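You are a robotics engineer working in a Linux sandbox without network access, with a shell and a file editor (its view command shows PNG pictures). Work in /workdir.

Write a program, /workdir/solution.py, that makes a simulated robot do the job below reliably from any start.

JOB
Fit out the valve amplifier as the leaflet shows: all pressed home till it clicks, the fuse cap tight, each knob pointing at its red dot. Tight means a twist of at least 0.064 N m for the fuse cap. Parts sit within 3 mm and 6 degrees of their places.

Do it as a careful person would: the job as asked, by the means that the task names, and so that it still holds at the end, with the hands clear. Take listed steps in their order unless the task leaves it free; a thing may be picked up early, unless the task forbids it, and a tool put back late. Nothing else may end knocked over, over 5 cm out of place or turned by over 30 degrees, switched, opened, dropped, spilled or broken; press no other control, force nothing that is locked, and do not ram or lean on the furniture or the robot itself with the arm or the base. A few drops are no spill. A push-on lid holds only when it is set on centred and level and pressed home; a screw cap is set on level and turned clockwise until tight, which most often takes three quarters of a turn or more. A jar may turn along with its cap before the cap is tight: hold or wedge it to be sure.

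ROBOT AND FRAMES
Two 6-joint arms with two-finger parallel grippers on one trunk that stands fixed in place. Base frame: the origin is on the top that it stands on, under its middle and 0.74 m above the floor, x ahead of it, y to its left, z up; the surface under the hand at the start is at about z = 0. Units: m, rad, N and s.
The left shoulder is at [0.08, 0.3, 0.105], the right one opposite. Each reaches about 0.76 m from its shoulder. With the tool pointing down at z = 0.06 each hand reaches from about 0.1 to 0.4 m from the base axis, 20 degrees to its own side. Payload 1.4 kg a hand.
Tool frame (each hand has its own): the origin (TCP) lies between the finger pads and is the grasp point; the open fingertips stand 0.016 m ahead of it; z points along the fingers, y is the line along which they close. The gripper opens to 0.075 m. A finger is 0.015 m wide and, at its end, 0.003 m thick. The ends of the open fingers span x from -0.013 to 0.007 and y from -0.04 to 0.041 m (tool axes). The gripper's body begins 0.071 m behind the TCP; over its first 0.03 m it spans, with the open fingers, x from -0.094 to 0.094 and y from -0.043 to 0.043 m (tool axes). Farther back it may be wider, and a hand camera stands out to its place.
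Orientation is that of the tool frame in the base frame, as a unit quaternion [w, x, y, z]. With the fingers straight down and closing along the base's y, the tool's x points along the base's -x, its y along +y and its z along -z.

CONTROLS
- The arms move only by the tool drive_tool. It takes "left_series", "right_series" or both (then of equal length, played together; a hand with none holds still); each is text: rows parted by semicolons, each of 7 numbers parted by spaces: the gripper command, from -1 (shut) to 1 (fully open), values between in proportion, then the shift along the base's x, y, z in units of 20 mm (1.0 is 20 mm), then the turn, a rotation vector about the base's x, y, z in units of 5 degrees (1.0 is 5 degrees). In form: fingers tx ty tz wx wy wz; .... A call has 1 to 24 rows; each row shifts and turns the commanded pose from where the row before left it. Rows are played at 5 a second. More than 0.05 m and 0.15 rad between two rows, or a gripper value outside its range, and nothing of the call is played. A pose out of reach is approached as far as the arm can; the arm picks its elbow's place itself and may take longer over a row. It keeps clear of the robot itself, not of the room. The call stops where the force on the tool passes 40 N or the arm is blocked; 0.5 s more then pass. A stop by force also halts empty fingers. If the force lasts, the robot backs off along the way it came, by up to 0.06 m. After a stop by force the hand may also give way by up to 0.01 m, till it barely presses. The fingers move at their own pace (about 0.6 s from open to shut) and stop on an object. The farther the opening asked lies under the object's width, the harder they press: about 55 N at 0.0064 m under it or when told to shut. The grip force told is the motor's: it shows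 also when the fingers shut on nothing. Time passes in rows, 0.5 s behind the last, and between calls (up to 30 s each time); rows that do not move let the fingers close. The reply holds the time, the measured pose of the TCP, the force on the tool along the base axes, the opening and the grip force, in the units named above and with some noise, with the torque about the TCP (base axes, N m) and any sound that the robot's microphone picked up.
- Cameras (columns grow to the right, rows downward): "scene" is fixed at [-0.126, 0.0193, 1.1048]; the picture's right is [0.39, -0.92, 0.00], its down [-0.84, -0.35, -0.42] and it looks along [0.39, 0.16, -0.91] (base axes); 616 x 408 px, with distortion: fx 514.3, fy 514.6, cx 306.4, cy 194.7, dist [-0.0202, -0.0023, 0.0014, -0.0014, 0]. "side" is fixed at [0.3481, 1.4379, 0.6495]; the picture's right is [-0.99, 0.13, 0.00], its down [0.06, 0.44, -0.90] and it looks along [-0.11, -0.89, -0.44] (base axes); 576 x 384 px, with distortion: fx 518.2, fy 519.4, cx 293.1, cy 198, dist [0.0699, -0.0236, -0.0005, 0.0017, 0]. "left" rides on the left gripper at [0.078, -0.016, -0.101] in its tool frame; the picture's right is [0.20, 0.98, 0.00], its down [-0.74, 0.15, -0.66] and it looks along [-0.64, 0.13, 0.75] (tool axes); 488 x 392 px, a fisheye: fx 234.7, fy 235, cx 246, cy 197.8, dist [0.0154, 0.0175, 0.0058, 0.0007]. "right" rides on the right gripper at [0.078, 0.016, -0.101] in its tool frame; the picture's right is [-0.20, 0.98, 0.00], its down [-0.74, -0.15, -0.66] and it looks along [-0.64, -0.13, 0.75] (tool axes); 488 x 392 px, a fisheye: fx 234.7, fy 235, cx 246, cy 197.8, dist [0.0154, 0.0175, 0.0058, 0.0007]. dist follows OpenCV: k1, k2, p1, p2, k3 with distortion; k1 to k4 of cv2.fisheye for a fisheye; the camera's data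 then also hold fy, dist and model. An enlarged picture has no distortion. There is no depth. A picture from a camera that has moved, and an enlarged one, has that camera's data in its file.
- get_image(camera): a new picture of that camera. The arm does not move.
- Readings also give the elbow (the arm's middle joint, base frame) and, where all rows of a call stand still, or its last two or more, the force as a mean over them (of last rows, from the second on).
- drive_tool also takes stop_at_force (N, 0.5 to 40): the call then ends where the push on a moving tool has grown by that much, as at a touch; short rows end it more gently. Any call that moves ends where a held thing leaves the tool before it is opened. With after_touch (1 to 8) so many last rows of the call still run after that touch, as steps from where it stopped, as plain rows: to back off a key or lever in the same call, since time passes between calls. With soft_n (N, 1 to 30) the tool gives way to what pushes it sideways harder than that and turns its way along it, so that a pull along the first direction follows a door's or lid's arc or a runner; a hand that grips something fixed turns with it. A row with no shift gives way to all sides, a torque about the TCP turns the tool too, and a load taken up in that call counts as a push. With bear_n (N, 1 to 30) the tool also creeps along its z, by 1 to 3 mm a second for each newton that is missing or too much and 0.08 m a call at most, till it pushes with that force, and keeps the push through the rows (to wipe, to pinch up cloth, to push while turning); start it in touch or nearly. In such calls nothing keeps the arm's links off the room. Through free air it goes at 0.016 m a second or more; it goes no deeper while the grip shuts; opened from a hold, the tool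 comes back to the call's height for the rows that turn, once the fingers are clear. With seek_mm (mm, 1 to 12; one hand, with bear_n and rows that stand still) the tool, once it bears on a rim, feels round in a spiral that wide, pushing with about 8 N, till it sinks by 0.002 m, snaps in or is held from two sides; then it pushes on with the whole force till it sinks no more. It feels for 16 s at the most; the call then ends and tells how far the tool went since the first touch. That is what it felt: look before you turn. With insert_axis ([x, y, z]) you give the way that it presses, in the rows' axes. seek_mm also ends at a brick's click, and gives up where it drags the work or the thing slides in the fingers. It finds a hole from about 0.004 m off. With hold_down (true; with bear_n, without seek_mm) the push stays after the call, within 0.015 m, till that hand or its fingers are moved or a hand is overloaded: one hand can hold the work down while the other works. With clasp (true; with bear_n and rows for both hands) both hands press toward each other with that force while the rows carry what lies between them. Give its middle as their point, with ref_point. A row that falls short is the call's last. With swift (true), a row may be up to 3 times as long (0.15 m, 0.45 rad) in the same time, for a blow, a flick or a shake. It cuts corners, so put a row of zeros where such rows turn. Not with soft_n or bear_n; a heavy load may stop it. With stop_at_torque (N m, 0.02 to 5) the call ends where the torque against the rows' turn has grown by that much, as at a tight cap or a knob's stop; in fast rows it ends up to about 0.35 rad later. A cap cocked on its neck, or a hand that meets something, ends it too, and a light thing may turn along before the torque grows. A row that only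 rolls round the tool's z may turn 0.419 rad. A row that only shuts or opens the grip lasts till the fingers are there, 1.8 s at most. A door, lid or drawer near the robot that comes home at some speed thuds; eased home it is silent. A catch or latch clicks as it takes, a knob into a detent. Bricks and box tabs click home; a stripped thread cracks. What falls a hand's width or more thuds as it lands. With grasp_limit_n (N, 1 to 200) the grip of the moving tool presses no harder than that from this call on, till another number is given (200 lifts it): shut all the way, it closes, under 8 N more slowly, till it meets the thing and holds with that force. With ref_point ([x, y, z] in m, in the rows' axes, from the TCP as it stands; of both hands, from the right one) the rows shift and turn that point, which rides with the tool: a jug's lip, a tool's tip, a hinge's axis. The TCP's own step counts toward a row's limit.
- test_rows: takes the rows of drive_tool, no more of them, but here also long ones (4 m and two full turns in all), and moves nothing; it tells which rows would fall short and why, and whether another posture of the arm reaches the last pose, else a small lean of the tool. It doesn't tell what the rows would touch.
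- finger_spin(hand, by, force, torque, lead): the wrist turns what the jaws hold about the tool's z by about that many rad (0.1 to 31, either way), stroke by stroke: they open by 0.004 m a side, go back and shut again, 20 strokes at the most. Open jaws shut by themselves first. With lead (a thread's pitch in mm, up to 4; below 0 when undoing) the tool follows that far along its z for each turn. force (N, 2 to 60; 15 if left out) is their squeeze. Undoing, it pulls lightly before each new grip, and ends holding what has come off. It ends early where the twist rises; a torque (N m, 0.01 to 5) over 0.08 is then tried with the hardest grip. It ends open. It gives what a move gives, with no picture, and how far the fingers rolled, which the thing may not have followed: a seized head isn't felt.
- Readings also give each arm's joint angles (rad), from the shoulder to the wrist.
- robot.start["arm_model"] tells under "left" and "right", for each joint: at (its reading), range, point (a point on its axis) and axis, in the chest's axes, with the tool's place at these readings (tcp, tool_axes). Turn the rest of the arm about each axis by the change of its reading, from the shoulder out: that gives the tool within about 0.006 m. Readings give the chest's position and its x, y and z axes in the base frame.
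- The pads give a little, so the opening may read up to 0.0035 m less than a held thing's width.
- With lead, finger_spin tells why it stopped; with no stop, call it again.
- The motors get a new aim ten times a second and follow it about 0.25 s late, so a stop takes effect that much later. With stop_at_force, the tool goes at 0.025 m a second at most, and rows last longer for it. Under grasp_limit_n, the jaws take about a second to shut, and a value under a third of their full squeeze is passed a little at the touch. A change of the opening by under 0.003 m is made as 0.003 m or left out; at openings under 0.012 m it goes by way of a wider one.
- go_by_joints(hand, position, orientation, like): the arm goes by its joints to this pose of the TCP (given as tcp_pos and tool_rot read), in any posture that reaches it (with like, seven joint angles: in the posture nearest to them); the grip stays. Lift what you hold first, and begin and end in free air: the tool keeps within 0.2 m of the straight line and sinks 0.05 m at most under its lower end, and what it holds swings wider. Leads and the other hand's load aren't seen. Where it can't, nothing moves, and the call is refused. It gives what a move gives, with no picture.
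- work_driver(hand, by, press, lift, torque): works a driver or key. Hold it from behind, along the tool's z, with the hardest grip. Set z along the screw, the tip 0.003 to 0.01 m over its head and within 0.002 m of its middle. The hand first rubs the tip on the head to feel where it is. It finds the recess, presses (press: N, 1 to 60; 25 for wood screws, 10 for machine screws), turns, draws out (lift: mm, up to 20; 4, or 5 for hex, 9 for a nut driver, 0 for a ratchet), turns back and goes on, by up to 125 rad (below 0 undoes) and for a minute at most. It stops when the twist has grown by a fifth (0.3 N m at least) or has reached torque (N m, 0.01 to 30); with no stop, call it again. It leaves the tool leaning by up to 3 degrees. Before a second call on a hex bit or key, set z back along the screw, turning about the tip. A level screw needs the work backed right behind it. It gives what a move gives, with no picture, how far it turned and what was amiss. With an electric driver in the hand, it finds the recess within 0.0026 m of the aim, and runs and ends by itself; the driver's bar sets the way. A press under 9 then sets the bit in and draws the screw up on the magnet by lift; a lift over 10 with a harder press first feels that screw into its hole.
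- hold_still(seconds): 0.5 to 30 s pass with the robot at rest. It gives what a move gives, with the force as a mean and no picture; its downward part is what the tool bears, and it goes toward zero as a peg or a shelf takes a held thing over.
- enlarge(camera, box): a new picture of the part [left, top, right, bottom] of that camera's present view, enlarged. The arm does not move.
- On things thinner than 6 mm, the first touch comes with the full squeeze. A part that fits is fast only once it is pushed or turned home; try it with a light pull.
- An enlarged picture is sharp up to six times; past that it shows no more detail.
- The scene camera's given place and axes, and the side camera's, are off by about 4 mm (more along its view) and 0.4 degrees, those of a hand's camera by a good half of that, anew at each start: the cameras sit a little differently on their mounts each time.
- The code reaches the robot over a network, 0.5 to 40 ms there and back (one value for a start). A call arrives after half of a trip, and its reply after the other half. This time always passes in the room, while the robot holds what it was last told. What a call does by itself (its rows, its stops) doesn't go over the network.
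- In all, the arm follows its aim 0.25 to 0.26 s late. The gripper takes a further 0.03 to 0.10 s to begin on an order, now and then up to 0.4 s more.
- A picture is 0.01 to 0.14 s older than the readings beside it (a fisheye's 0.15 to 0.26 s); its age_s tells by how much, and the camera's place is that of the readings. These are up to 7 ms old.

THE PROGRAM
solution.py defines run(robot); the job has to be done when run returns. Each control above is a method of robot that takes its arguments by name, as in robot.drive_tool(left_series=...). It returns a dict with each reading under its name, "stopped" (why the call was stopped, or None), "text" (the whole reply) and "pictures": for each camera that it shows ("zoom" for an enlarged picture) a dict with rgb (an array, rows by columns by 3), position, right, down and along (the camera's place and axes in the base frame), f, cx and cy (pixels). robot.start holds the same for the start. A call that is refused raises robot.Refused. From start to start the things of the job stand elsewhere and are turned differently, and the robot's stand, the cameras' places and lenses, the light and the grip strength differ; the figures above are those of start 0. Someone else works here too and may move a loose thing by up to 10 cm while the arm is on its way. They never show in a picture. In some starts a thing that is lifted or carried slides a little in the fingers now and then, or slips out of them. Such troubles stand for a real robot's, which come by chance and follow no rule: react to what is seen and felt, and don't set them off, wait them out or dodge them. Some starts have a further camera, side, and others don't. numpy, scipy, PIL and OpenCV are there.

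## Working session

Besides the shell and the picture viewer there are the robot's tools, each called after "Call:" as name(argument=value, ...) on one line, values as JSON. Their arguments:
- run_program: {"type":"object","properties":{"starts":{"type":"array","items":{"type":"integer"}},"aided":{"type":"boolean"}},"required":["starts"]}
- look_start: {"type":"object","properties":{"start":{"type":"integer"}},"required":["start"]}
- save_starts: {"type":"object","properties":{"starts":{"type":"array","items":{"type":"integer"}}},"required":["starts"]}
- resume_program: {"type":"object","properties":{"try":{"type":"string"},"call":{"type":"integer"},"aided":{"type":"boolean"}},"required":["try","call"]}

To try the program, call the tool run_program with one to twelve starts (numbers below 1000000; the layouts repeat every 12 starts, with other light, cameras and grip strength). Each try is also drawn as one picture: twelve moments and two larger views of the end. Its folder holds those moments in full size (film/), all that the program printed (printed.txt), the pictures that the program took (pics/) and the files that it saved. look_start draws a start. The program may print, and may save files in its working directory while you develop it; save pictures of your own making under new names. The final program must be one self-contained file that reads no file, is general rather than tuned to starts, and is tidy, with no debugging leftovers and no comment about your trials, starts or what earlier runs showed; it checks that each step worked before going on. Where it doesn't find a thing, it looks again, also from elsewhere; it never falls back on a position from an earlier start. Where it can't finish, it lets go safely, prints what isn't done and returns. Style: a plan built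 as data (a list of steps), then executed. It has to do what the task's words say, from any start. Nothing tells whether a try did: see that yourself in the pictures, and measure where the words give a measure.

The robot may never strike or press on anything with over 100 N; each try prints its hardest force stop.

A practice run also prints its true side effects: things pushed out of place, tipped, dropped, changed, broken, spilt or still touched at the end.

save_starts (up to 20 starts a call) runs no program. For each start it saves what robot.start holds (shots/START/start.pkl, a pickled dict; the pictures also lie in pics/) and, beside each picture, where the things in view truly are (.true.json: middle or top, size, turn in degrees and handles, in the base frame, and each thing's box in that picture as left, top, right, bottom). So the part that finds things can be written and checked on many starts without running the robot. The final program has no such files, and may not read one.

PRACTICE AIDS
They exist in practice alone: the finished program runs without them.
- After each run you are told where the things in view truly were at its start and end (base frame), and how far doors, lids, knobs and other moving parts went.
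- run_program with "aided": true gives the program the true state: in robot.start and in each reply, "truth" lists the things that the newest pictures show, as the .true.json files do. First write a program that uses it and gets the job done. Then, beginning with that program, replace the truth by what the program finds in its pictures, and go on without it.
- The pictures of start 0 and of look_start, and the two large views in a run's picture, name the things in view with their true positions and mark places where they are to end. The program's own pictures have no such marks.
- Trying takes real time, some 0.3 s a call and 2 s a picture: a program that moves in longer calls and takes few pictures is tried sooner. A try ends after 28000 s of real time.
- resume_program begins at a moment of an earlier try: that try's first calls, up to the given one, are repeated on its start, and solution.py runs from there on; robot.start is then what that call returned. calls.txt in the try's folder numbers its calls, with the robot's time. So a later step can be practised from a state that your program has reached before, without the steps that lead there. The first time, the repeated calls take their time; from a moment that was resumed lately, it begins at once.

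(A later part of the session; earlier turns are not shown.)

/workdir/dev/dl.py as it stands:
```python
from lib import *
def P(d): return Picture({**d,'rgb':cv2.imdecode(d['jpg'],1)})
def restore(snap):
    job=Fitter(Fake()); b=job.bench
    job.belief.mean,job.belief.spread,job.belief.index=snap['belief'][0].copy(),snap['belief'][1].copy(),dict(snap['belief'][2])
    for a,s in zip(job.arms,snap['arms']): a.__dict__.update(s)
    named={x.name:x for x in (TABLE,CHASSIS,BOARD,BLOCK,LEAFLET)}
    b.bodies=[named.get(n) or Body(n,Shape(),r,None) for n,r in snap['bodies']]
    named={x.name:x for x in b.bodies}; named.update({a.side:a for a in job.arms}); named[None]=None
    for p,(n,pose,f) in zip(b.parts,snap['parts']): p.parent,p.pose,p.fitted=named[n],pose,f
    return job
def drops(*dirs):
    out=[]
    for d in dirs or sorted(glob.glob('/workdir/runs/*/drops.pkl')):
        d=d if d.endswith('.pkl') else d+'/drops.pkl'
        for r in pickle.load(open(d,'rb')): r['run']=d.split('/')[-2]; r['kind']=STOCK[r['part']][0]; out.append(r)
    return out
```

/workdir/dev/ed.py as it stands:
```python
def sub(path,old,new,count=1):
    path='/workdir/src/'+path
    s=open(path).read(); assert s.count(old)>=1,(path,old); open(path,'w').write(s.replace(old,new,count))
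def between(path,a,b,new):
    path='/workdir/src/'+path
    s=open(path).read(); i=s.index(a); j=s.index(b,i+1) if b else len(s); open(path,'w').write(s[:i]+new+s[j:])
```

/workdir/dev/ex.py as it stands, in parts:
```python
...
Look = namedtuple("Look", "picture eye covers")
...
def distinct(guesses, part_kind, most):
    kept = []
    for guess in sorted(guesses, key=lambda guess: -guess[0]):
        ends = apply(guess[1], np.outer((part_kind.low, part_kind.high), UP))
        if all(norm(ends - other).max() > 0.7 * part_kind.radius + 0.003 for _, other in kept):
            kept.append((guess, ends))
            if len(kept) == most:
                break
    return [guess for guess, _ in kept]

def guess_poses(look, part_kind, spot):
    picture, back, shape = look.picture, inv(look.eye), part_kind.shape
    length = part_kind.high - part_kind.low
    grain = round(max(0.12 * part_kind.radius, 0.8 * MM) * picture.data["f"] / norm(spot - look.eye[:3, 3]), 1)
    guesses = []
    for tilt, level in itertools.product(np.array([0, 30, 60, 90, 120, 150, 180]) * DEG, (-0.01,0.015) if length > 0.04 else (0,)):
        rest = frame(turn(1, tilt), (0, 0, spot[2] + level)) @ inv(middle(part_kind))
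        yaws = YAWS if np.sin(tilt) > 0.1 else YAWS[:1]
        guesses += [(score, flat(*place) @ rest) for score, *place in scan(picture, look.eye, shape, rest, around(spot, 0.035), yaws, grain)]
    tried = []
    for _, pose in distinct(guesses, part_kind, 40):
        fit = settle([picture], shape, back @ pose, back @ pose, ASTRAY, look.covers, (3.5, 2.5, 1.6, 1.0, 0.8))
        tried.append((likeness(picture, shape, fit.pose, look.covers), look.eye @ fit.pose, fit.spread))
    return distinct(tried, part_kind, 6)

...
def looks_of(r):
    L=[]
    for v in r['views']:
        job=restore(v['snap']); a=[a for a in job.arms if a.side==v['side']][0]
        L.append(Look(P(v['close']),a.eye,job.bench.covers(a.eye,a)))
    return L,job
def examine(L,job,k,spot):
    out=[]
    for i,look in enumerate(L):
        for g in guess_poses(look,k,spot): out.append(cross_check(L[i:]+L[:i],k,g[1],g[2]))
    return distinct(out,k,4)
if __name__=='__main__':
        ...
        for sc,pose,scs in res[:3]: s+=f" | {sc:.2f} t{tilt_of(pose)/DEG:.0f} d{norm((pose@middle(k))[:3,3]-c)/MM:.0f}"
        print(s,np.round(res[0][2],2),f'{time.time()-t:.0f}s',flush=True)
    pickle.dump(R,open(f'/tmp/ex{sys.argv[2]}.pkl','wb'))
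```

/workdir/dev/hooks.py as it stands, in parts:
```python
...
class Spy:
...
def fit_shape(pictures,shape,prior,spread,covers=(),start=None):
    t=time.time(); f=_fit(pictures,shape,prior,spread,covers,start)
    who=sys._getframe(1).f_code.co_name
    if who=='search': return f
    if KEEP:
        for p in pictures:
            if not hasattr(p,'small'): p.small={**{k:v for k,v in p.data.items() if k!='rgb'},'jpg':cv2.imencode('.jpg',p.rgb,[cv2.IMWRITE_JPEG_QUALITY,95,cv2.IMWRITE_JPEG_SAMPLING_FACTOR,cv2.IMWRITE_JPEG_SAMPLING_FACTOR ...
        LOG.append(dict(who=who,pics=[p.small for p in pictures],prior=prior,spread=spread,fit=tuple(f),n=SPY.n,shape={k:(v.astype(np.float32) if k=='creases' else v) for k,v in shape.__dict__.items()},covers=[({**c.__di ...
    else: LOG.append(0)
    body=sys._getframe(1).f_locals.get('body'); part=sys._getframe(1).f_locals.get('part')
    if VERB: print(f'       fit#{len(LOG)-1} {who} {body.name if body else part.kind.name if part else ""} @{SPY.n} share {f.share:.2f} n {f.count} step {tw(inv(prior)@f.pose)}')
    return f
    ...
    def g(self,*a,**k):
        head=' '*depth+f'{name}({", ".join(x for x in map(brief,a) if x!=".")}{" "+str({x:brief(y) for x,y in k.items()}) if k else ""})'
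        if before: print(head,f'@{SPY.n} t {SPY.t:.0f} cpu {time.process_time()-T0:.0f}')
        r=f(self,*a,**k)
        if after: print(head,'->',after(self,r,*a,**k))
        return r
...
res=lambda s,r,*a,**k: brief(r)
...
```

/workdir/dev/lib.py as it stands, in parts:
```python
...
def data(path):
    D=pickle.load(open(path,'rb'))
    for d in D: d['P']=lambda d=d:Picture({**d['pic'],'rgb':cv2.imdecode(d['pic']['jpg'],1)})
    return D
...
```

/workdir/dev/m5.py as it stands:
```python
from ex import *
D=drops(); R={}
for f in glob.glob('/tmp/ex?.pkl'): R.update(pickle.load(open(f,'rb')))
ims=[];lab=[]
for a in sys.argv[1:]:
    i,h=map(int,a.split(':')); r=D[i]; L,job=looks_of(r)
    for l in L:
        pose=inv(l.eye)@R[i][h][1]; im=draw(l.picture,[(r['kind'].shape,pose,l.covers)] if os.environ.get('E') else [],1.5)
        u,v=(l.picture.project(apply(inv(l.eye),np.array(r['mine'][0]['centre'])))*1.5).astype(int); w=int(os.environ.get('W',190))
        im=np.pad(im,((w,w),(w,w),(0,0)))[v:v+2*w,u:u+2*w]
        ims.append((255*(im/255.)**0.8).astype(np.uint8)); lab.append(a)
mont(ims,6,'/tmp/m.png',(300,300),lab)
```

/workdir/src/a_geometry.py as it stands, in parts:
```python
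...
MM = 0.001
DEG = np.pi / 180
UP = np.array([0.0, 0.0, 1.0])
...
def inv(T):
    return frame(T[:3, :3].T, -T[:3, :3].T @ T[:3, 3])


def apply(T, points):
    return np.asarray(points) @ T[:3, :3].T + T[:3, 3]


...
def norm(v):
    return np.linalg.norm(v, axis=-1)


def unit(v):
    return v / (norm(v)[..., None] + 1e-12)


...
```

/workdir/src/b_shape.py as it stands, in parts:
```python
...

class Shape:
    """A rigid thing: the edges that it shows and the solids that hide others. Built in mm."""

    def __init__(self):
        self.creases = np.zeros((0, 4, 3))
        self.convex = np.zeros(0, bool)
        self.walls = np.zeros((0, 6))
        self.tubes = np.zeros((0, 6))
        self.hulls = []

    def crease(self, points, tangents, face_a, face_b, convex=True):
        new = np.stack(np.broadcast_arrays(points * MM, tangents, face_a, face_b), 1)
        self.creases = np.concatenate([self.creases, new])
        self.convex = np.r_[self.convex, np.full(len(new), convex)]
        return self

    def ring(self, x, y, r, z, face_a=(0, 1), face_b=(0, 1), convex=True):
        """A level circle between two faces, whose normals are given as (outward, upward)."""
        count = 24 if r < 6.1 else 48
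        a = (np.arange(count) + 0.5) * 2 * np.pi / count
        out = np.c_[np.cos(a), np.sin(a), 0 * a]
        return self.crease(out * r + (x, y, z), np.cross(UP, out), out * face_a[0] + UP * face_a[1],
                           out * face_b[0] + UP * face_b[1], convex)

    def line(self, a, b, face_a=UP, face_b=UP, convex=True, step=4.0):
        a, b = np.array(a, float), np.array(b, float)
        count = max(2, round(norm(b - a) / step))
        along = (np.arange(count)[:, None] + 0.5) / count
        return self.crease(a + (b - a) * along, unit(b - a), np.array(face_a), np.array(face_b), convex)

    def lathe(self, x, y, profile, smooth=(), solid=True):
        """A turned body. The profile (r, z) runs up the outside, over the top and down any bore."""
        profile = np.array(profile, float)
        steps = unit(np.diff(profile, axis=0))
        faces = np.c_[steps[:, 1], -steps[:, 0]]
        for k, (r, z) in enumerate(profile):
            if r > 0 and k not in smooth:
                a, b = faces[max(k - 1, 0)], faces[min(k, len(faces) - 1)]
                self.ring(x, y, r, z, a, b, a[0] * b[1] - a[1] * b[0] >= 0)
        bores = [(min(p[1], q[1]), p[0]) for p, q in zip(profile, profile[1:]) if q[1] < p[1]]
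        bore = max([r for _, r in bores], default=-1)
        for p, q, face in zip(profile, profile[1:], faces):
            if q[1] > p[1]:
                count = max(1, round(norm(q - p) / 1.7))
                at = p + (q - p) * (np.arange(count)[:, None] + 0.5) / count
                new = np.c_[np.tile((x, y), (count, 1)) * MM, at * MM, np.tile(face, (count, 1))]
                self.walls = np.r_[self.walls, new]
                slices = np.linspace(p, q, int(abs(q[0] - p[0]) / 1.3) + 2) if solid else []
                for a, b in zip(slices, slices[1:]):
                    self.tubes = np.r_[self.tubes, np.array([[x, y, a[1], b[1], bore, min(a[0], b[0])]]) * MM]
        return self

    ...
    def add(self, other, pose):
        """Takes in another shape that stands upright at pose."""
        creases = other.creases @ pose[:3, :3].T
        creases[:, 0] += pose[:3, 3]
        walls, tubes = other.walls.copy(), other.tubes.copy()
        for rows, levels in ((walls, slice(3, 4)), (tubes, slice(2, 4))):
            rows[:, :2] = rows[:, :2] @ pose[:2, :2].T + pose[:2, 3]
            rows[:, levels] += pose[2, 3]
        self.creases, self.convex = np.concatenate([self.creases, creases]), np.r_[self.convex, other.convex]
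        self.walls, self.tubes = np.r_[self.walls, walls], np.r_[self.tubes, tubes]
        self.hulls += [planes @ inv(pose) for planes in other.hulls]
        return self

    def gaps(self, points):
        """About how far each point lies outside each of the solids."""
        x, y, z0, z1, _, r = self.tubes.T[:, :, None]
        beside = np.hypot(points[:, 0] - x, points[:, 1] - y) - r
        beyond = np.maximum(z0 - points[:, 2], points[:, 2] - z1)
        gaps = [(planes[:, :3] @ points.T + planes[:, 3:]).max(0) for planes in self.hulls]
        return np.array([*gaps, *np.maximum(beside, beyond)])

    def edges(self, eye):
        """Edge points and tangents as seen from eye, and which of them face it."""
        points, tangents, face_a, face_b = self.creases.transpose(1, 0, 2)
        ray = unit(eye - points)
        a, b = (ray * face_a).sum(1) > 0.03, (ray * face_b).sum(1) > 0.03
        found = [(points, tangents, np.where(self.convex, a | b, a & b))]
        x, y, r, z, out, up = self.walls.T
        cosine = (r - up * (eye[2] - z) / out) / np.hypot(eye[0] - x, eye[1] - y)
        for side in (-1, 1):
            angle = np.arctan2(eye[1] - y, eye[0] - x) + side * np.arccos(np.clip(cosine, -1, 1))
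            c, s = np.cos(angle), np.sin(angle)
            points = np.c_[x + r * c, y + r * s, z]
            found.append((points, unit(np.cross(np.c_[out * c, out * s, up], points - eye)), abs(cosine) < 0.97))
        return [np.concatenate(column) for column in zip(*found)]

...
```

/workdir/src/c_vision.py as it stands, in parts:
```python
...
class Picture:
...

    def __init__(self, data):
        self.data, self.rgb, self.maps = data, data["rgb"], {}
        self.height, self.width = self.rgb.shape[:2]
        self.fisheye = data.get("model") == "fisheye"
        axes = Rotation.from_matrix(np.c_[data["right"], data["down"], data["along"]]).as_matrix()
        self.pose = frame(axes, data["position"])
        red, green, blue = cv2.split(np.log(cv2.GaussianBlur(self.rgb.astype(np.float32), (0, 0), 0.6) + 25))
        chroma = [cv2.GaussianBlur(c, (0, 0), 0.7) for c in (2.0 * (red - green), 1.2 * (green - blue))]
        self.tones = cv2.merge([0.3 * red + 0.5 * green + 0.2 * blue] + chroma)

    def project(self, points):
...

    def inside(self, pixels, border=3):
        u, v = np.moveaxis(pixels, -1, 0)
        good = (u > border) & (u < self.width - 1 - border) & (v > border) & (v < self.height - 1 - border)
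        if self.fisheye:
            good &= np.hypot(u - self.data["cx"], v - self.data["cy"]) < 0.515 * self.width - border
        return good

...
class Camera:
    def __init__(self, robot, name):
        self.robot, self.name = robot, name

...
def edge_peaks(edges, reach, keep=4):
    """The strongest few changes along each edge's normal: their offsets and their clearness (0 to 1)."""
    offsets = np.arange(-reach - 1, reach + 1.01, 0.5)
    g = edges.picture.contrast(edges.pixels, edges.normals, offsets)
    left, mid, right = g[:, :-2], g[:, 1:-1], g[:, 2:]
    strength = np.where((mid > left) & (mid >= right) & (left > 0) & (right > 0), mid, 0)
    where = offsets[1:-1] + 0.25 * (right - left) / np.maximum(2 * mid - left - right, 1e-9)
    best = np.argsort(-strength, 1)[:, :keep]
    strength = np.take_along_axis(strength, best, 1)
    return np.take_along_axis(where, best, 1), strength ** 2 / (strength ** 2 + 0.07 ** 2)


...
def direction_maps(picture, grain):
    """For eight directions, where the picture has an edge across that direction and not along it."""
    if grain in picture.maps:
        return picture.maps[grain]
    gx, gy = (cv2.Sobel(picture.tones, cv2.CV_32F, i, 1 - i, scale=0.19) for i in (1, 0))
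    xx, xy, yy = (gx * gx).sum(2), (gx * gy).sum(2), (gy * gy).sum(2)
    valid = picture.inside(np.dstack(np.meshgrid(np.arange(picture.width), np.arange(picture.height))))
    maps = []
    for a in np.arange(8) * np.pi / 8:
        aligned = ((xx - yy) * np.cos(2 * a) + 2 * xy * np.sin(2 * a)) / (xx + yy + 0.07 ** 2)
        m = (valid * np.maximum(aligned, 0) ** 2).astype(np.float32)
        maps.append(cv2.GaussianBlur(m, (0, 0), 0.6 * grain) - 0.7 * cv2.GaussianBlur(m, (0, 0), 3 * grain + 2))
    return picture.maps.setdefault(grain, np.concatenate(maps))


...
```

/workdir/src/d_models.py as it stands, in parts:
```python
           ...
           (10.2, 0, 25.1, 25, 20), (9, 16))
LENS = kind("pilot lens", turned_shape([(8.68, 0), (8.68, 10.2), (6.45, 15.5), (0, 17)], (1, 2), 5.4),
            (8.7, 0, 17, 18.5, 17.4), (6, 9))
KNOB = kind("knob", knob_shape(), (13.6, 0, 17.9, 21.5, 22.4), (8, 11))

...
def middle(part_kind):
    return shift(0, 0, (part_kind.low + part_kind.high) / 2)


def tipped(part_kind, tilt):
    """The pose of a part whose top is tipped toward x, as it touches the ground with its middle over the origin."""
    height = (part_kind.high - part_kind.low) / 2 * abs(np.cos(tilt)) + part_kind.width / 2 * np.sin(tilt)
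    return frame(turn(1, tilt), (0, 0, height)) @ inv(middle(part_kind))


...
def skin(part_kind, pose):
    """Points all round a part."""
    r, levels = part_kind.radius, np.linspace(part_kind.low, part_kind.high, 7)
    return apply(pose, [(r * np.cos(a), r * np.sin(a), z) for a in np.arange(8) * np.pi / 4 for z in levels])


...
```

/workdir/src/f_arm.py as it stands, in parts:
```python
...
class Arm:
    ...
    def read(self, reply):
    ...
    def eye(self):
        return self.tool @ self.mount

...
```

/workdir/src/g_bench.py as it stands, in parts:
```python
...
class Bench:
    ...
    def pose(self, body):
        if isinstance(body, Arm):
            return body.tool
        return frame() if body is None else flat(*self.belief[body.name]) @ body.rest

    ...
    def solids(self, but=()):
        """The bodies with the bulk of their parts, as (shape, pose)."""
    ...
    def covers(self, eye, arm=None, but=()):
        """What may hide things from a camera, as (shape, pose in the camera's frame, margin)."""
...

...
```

View /tmp/m.png

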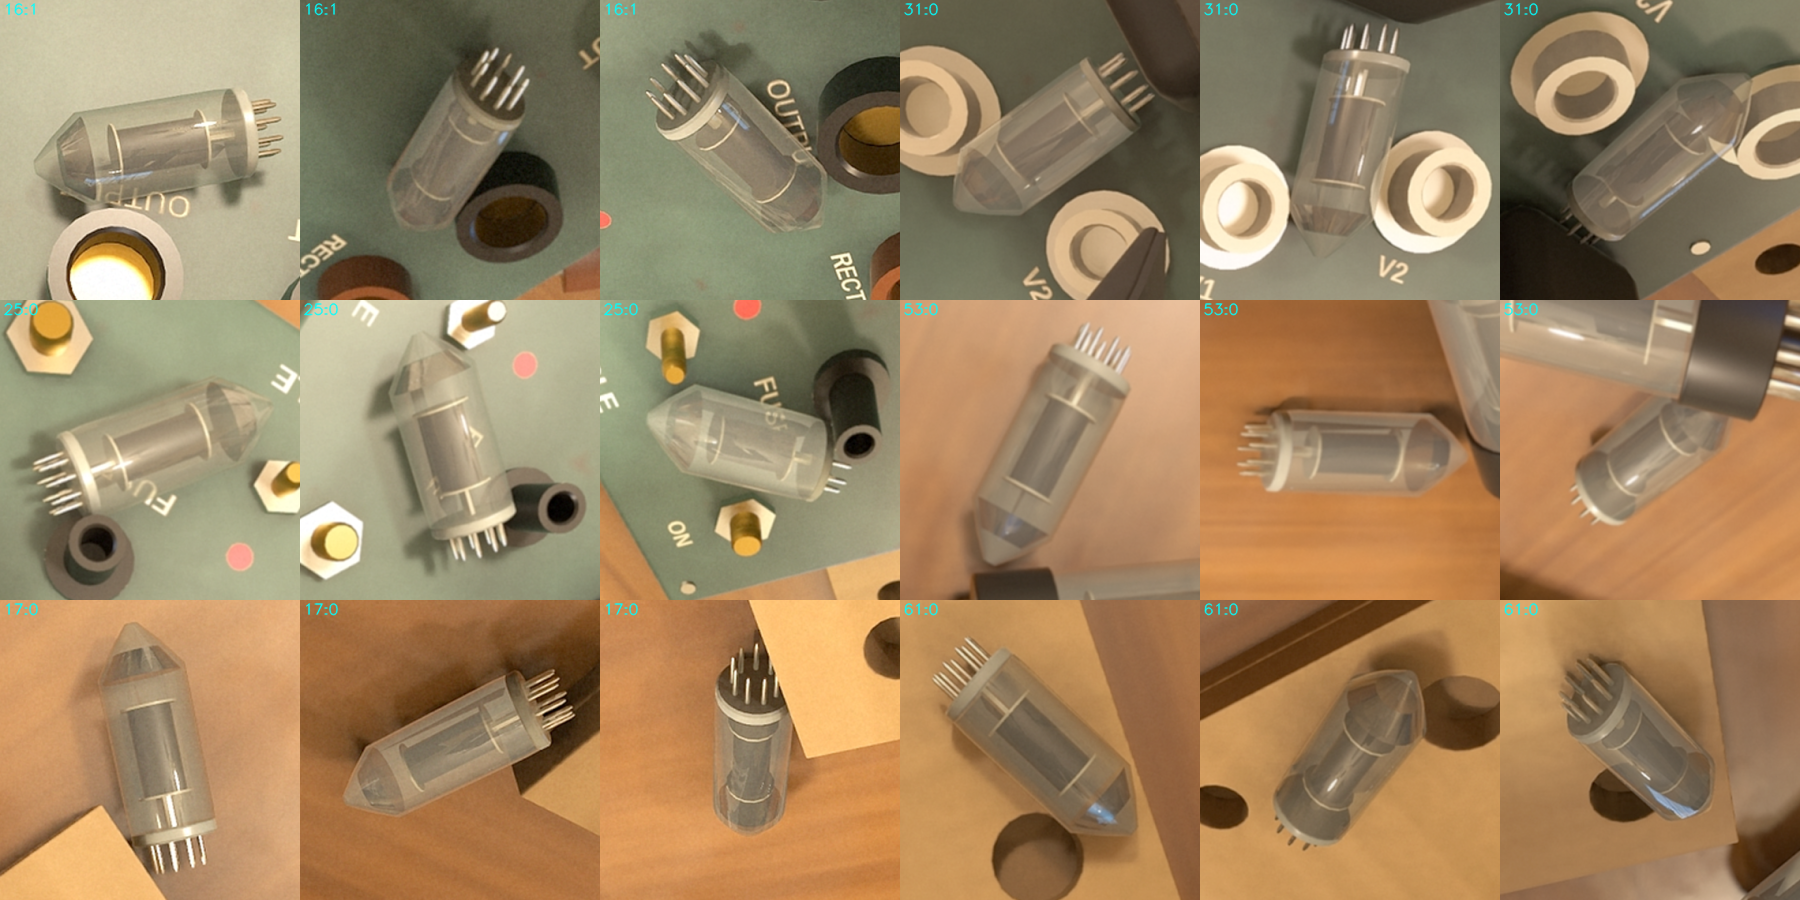

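```bash
cd /workdir/dev && python - <<'E'
from ed import *
sub('c_vision.py','''    def __init__(self, data):
        self.data, self.rgb, self.maps = data, data["rgb"], {}''','''    def __init__(self, data):
        self.data, self.rgb, self.maps, self.faintest = data, data["rgb"], {}, 0.07''')
sub('c_vision.py','strength ** 2 / (strength ** 2 + 0.07 ** 2)','strength ** 2 / (strength ** 2 + edges.picture.faintest ** 2)')
sub('c_vision.py','(xx + yy + 0.07 ** 2)','(xx + yy + picture.faintest ** 2)')
s=open('ex.py').read()
s=s.replace("""        ends = apply(guess[1], np.outer((part_kind.low, part_kind.high), UP))
        if all(norm(ends - other).max() > 0.7 * part_kind.radius + 0.003 for _, other in kept):""","""        ends = apply(guess[1] @ middle(part_kind), np.outer((-0.03, 0.03), UP))
        if all(norm(ends - other).max() > 0.009 for _, other in kept):""")
s=s.replace("def guess_poses(look, part_kind, spot):","""def gaps(job,k,pose):
    core=apply(pose,np.outer(np.linspace(0.2,0.8,4)*k.high,UP)); sk=skin(k,pose)
    S=job.bench.solids()
    return min(s.gaps(apply(inv(p),core)).min() for s,p in S),min(s.gaps(apply(inv(p),sk)).min() for s,p in S)
def guess_poses(look, part_kind, spot, job):""")
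s=s.replace("np.array([0, 30, 60, 90, 120, 150, 180]) * DEG","np.array([0, 30, 60, 90, 120] + [150, 180]*int(part_kind.low==0)) * DEG")
s=s.replace("    tried = []\n","""    tried = []
    guesses=[g for g in distinct(guesses,part_kind,150) if gaps(job,part_kind,g[1])[0]>-0.008]
""")
s=s.replace("guess_poses(look,k,spot)","guess_poses(look,k,spot,job)")
s=s.replace("    return distinct(out,k,4)","""    out=[(sc-PEN(job,k,pose,spot),pose,scs) for sc,pose,scs in out]
    return distinct(out,k,4)
def PEN(job,k,pose,spot):
    core,sk=gaps(job,k,pose)
    return 0.1*(core<0)+0.1*(sk>0.008)+0.1*(norm((pose@middle(k))[:3,3]-spot)>0.06)""")
s=s.replace("        L.append(Look(P(v['close']),a.eye,job.bench.covers(a.eye,a)))","        L.append(Look(P(v['close']),a.eye,job.bench.covers(a.eye,a))); L[-1].picture.faintest=float(os.environ.get('FA',0.07))")
s=s.replace("np.round(res[0][2],2),","np.round(res[0][2],2),np.round(np.array(gaps(job,k,res[0][1]))/MM),")
open('ex.py','w').write(s)
E
S="[4,37,16,31,25,53,43,62,59,60,8,13,1,11]"
(FA=0.07 timeout 575 python ex.py $S e > /tmp/c.txt 2>&1 &  FA=0.035 timeout 575 python ex.py $S f > /tmp/d.txt 2>&1; wait); cat /tmp/c.txt; echo; cat /tmp/d.txt
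```

```text
4 pilot len tilt 119 z9: | 0.34 t55 d5 | 0.33 t35 d5 | 0.33 t51 d4 [0.26 0.43 0.33] [ 7. -2.] 15s
37 pilot len tilt 0 z29: | 0.41 t16 d2 | 0.40 t24 d3 | 0.36 t60 d2 [0.3  0.51 0.44] [ 5. -0.] 16s
16 preamp va tilt 90 z66: | 0.20 t91 d1 | 0.12 t132 d23 | 0.11 t140 d63 [0.23 0.19 0.19] [12.  1.] 33s
31 preamp va tilt 90 z66: | 0.19 t90 d2 | 0.11 t26 d35 | 0.10 t26 d32 [0.19 0.21 0.18] [8. 0.] 35s
25 preamp va tilt 90 z66: | 0.16 t90 d2 | 0.09 t88 d4 | 0.07 t122 d8 [0.13 0.16 0.19] [11.  1.] 32s
53 preamp va tilt 90 z10: | 0.16 t89 d1 | 0.09 t95 d1 | 0.06 t122 d5 [0.24 0.04 0.19] [ 9. -2.] 36s
43 preamp va tilt 90 z10: | 0.14 t89 d2 | 0.10 t91 d5 | 0.07 t54 d13 [0.18 0.   0.23] [11.  0.] 32s
62 preamp va tilt 0 z29: | 0.18 t0 d1 | 0.10 t31 d8 | 0.09 t24 d19 [0.1  0.2  0.24] [12.  1.] 32s
59 knob tilt 0 z29: | 0.07 t63 d33 | 0.07 t104 d51 | 0.07 t64 d31 [0.01 0.03 0.18] [10. -0.] 16s
60 knob tilt 0 z29: | 0.11 t97 d43 | 0.09 t85 d25 | 0.08 t53 d35 [0.04 0.13 0.15] [ 7. -0.] 15s
8 output va tilt 91 z71: | 0.21 t91 d2 | 0.11 t130 d10 | 0.10 t65 d24 [0.24 0.27 0.12] [16.  2.] 22s
13 knob tilt 0 z65: | 0.37 t1 d2 | 0.17 t178 d14 | 0.13 t144 d7 [0.35 0.38 0.4 ] [5. 2.] 16s
1 valve shi tilt 90 z14: | 0.34 t90 d1 | 0.28 t88 d2 | 0.17 t80 d5 [0.37 0.3  0.34] [14.  0.] 30s
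11 fuse tilt 0 z36: | 0.23 t180 d2 | 0.23 t0 d2 | 0.15 t18 d43 [0.29 0.18 0.23] [ 5. -1.] 27s

4 pilot len tilt 119 z9: | 0.34 t55 d3 | 0.32 t29 d7 | 0.27 t52 d3 [0.34 0.25 0.43] [ 8. -1.] 15s
37 pilot len tilt 0 z29: | 0.40 t17 d2 | 0.38 t57 d2 | 0.35 t68 d4 [0.27 0.4  0.53] [ 4. -2.] 16s
16 preamp va tilt 90 z66: | 0.28 t91 d1 | 0.19 t91 d3 | 0.13 t130 d24 [0.3  0.27 0.27] [12.  1.] 33s
31 preamp va tilt 90 z66: | 0.28 t90 d2 | 0.13 t26 d32 | 0.13 t25 d39 [0.27 0.31 0.27] [8. 0.] 37s
25 preamp va tilt 90 z66: | 0.25 t89 d2 | 0.13 t98 d2 | 0.11 t105 d4 [0.27 0.27 0.21] [10. -0.] 32s
53 preamp va tilt 90 z10: | 0.25 t89 d1 | 0.16 t91 d3 | 0.13 t118 d6 [0.33 0.08 0.32] [ 9. -2.] 36s
43 preamp va tilt 90 z10: | 0.18 t89 d2 | 0.13 t91 d4 | 0.11 t128 d18 [0.26 0.   0.29] [10. -0.] 33s
62 preamp va tilt 0 z29: | 0.26 t0 d1 | 0.14 t130 d16 | 0.12 t33 d8 [0.16 0.3  0.33] [12.  1.] 32s
59 knob tilt 0 z29: | 0.13 t78 d20 | 0.11 t63 d31 | 0.10 t64 d31 [0.16 0.04 0.18] [ 6. -8.] 16s
60 knob tilt 0 z29: | 0.14 t81 d26 | 0.14 t98 d45 | 0.13 t85 d33 [0.09 0.1  0.24] [ 0. -9.] 16s
8 output va tilt 91 z71: | 0.27 t91 d2 | 0.17 t86 d17 | 0.12 t64 d24 [0.31 0.33 0.18] [16.  2.] 27s
13 knob tilt 0 z65: | 0.38 t1 d2 | 0.23 t178 d14 | 0.17 t149 d4 [0.35 0.39 0.41] [6. 2.] 16s
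1 valve shi tilt 90 z14: | 0.40 t90 d1 | 0.33 t89 d2 | 0.21 t74 d5 [0.42 0.38 0.39] [14.  0.] 29s
11 fuse tilt 0 z36: | 0.36 t179 d2 | 0.35 t0 d2 | 0.20 t167 d4 [0.36 0.42 0.3 ] [ 5. -2.] 27s
```

```bash
cd /workdir/dev && rm /tmp/ex[a-e].pkl; W=90 E=1 python m5.py 37:0 4:0 && cp /tmp/m.png /tmp/m1.png && W=90 python m5.py 37:0 4:0 && python -c "
import cv2,numpy as np
cv2.imwrite('/tmp/m.png',np.vstack([cv2.imread('/tmp/m1.png'),cv2.imread('/tmp/m.png')]))"
```

```text
(no output)
```

View /tmp/m.png

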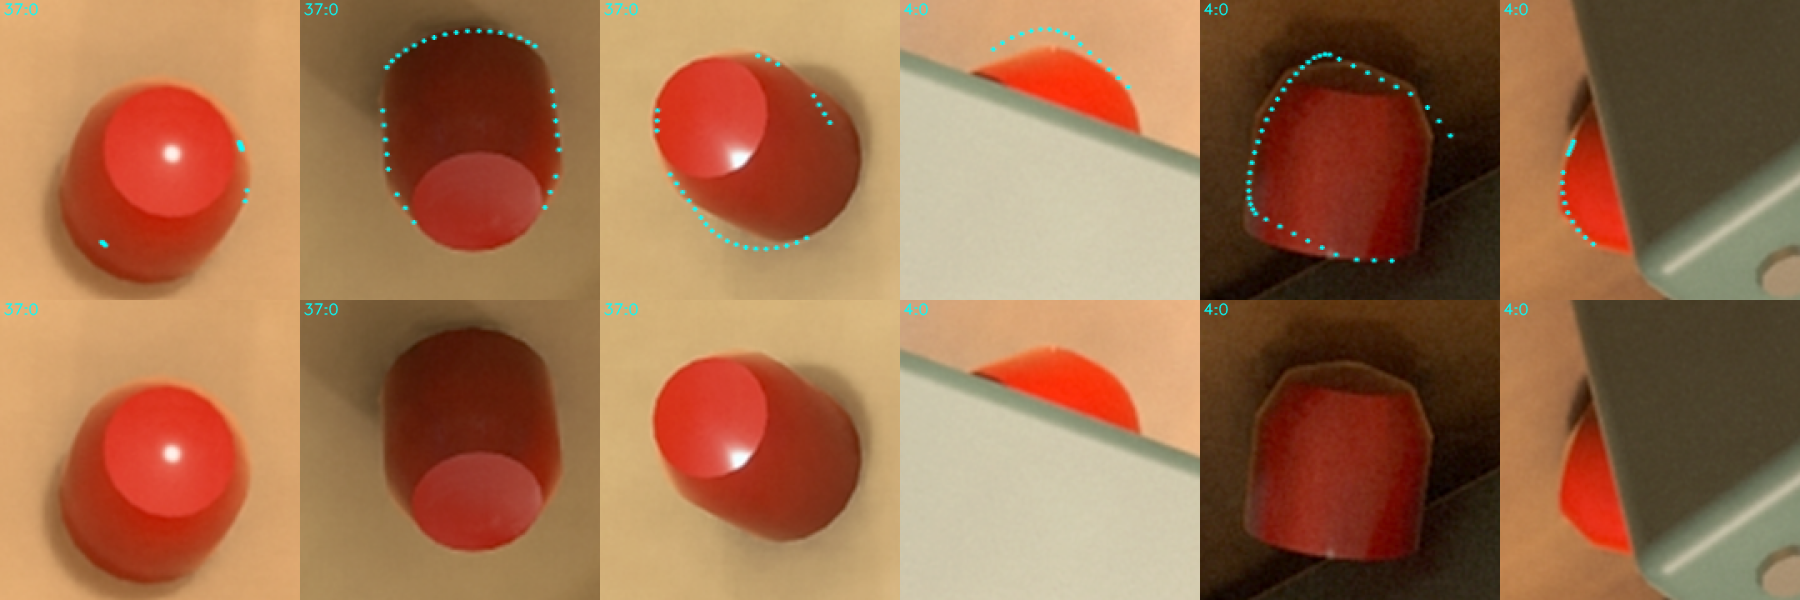

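```bash
cd /workdir/dev && python - <<'E'
from ed import *
# ---- shapes: outline at smooth corners
sub('b_shape.py','''class Shape:
    """A rigid thing: the edges that it shows and the solids that hide others. Built in mm."""
''','''# A crease shows where so many of its two faces are turned to the eye.
CONVEX, CONCAVE, SMOOTH = (False, True, True), (False, False, True), (False, True, False)


class Shape:
    """A rigid thing: the edges that it shows and the solids that hide others. Built in mm."""
''')
sub('b_shape.py','self.convex = np.zeros(0, bool)','self.shows = np.zeros((0, 3), bool)')
sub('b_shape.py','def crease(self, points, tangents, face_a, face_b, convex=True):','def crease(self, points, tangents, face_a, face_b, shows=CONVEX):')
sub('b_shape.py','self.convex = np.r_[self.convex, np.full(len(new), convex)]','self.shows = np.r_[self.shows, np.tile(shows, (len(new), 1))]')
sub('b_shape.py','face_b=(0, 1), convex=True):','face_b=(0, 1), shows=CONVEX):')
sub('b_shape.py','out * face_b[0] + UP * face_b[1], convex)','out * face_b[0] + UP * face_b[1], shows)')
sub('b_shape.py','face_b=UP, convex=True, step=4.0):','face_b=UP, step=4.0):')
sub('b_shape.py','np.array(face_b), convex)','np.array(face_b))')
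sub('b_shape.py','''            if r > 0 and k not in smooth:
                a, b = faces[max(k - 1, 0)], faces[min(k, len(faces) - 1)]
                self.ring(x, y, r, z, a, b, a[0] * b[1] - a[1] * b[0] >= 0)
''','''            a, b = faces[max(k - 1, 0)], faces[min(k, len(faces) - 1)]
            bend = a[0] * b[1] - a[1] * b[0]
            if r > 0 and (k not in smooth or bend > 0):
                self.ring(x, y, r, z, a, b, SMOOTH if k in smooth else CONVEX if bend >= 0 else CONCAVE)
''')
sub('b_shape.py','self.creases, self.convex = np.concatenate([self.creases, creases]), np.r_[self.convex, other.convex]','self.creases, self.shows = np.concatenate([self.creases, creases]), np.r_[self.shows, other.shows]')
sub('b_shape.py','''        a, b = (ray * face_a).sum(1) > 0.03, (ray * face_b).sum(1) > 0.03
        found = [(points, tangents, np.where(self.convex, a | b, a & b))]''','''        facing = sum((ray * face).sum(1) > 0.03 for face in (face_a, face_b))
        found = [(points, tangents, self.shows[np.arange(len(points)), facing])]''')
sub('d_models.py','(6.45, 15.5), (0, 17)], (1, 2), 5.4)','(6.45, 15.5), (0, 17)], (1,), 5.4)')
sub('d_models.py','(13.6, 0, 17.9, 21.5, 22.4)','(11.6, 0, 17.9, 21.5, 22.4)')
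sub('d_models.py','part_kind.width / 2 * np.sin(tilt)','part_kind.radius * np.sin(tilt)')
sub('c_vision.py','''    def inside(self, pixels''','''    def ray(self, pixel):
        ray = np.array([0.0, 0.0, 1.0])
        for _ in range(5):
            ray[:2] += (pixel - self.project(ray)) / self.data["f"]
        return unit(ray)

    def inside(self, pixels''')
E
sed -i "s/'convex':None/'shows':None/" hooks.py; grep -n "convex" ../src/*.py | grep -v '"""'
S="[4,37,12,21,28,48,67,3,20,47,58,66]"; T="[5,6,13,29,50,9,40,25,55,63,57,60]"
(FA=0.035 timeout 575 python ex.py $S e > /tmp/c.txt 2>&1 &  FA=0.035 timeout 575 python ex.py $T f > /tmp/d.txt 2>&1; wait); cat /tmp/c.txt; echo; cat /tmp/d.txt
```

```text
4 pilot len tilt 119 z9: | 0.32 t119 d2 | 0.27 t53 d3 | 0.24 t154 d3 [0.3  0.22 0.43] [ 7. -2.] 20s
37 pilot len tilt 0 z29: | 0.52 t1 d2 | 0.36 t19 d3 | 0.31 t17 d2 [0.53 0.51 0.53] [4. 1.] 20s
12 pilot len tilt 180 z9: | 0.45 t178 d2 | 0.27 t4 d3 | 0.24 t19 d2 [0.55 0.47 0.34] [5. 0.] 17s
21 pilot len tilt 0 z9: | 0.56 t1 d3 | 0.30 t18 d3 | 0.29 t46 d5 [0.53 0.53 0.61] [5. 1.] 19s
28 pilot len tilt 161 z65: | 0.54 t162 d7 | 0.36 t154 d1 | 0.29 t25 d7 [0.56 0.52 0.55] [12.  6.] 18s
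48 pilot len tilt 90 z9: | 0.50 t92 d2 | 0.31 t9 d3 | 0.30 t164 d3 [0.51 0.49 0.5 ] [ 9. -0.] 19s
67 pilot len tilt 161 z9: | 0.57 t162 d4 | 0.38 t24 d6 | 0.33 t15 d6 [0.57 0.62 0.52] [7. 1.] 19s
3 fuse cap tilt 0 z33: | 0.55 t1 d1 | 0.25 t22 d4 | 0.23 t179 d3 [0.55 0.55 0.55] [6. 1.] 21s
20 fuse cap tilt 88 z66: | 0.43 t88 d2 | 0.30 t90 d2 | 0.23 t71 d4 [0.4  0.41 0.47] [12.  2.] 20s
47 fuse cap tilt 88 z10: | 0.26 t87 d2 | 0.21 t92 d3 | 0.11 t128 d6 [0.23 0.18 0.39] [ 5. -5.] 17s
58 fuse cap tilt 90 z66: | 0.49 t90 d1 | 0.30 t87 d1 | 0.20 t71 d2 [0.46 0.5  0.53] [12.  2.] 20s
66 fuse cap tilt 180 z33: | 0.49 t180 d8 | 0.38 t170 d6 | 0.35 t3 d5 [0.49 0.5  0.47] [10.  4.] 21s

5 knob tilt 90 z11: | 0.30 t91 d2 | 0.17 t87 d28 | 0.15 t71 d3 [0.24 0.29 0.37] [5. 0.] 19s
6 knob tilt 90 z31: | 0.38 t90 d1 | 0.20 t86 d3 | 0.18 t90 d14 [0.37 0.47 0.29] [11. -0.] 21s
13 knob tilt 0 z65: | 0.38 t1 d2 | 0.21 t178 d14 | 0.17 t160 d4 [0.42 0.32 0.4 ] [6. 2.] 18s
29 knob tilt 180 z65: | 0.35 t180 d1 | 0.22 t154 d5 | 0.15 t141 d10 [0.5  0.   0.55] [5. 2.] 18s
50 knob tilt 0 z65: | 0.46 t1 d2 | 0.20 t147 d4 | 0.19 t158 d4 [0.41 0.47 0.5 ] [7. 2.] 19s
9 output va tilt 88 z33: | 0.31 t89 d1 | 0.17 t94 d17 | 0.12 t125 d41 [0.32 0.28 0.34] [13. -1.] 25s
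40 rectifier tilt 87 z18: | 0.31 t87 d1 | 0.12 t118 d23 | 0.11 t120 d15 [0.33 0.26 0.34] [17. -3.] 23s
25 preamp va tilt 90 z66: | 0.25 t90 d2 | 0.14 t88 d2 | 0.11 t127 d48 [0.21 0.26 0.27] [11.  1.] 35s
55 valve shi tilt 90 z14: | 0.41 t90 d1 | 0.37 t88 d3 | 0.19 t76 d8 [0.31 0.44 0.48] [14.  0.] 30s
63 valve shi tilt 90 z14: | 0.50 t90 d5 | 0.45 t89 d4 | 0.20 t63 d4 [0.55 0.45 0.5 ] [13.  1.] 29s
57 fuse tilt 90 z23: | 0.33 t89 d2 | 0.32 t91 d2 | 0.13 t62 d7 [0.32 0.33 0.33] [ 2. -2.] 28s
60 knob tilt 0 z29: | 0.15 t81 d25 | 0.13 t55 d41 | 0.12 t90 d47 [0.1  0.08 0.26] [  1. -10.] 21s
```

```bash
cd /workdir && wc -l src/*.py && grep -n "lying(\|single_out\|opening_for\|from_above\|grasps(\|flat(\*place)\|place_of\|centred" src/*.py | cut -c1-170
```

```text
  116 src/a_geometry.py
  148 src/b_shape.py
  246 src/c_vision.py
  183 src/d_models.py
  133 src/e_kinematics.py
  175 src/f_arm.py
  184 src/g_bench.py
  499 src/h_job.py
  263 src/i_work.py
 1947 total
src/a_geometry.py:83:def place_of(T):
src/g_bench.py:28:    def single_out(self, part, place, rest, sizes):
src/g_bench.py:80:            return inv(true_tool(arm.base, arm.q, error) @ arm.mount) @ flat(*place) @ body.rest
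src/h_job.py:84:        hints = [(score, flat(*place), rest, possible) for rest, area, yaws, possible in options for score, *place
src/h_job.py:108:        place = place_of(view.eye @ find.pose @ inv(body.rest))
src/h_job.py:165:            options.append((above(lying(part_kind), level), region, YAWS, borne(level)))
src/h_job.py:178:                    self.bench.single_out(part, np.zeros(3), find.rest, np.ones(3))
src/h_job.py:215:def from_above(grasp):
src/h_job.py:219:def grasps(part_kind, upright):
src/h_job.py:228:def opening_for(part_kind, upright):
src/h_job.py:237:def centred(pose):
src/h_job.py:252:            holds = inv(part.pose)[None] if part.parent is arm else grasps(part.kind, stands(pose))
src/h_job.py:253:            opening = opening_for(part.kind, from_above(holds[0]))
src/h_job.py:321:            bench.single_out(part, place_of(pose), shift(0, 0, pose[2, 3]), (1.5 * MM, 1.5 * MM, 2 * DEG))
src/h_job.py:336:        arm.opening = opening_for(part.kind, from_above(way.grasp))
src/h_job.py:350:            arm.set_opening(opening_for(part.kind, False))
src/h_job.py:352:        bench.move(part, arm, centred(inv(arm.tool) @ bench.pose_of(part)))
src/h_job.py:371:        prior, covers = centred(part.pose), self.bench.covers(arm.eye, arm, [part, *self.bench.bodies])
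src/h_job.py:449:        arm.set_opening(opening_for(part.kind, from_above(way.setting)))
src/h_job.py:452:            spot = place_of(self.bench.pose_of(part) @ inv(lying(part.kind)))
src/h_job.py:453:            self.bench.single_out(part, spot, lying(part.kind), (8 * MM, 8 * MM, 5 * DEG))
src/h_job.py:485:        slanted = [hold for hold in grasps(part.kind, False) if -0.55 < hold[2, 2] < -0.4]
src/h_job.py:492:                pose = flat(*spot, np.arctan2(*(arm.base[:2] - spot)[::-1]) + turned) @ lying(part.kind)
src/h_job.py:494:                    cost = rate(arm, pose @ holds, (0, top), opening_for(part.kind, False), solids).min()
src/i_work.py:56:        holds = frame(turn(2, YAWS))[:, None] @ grasps(CAP, True)
```

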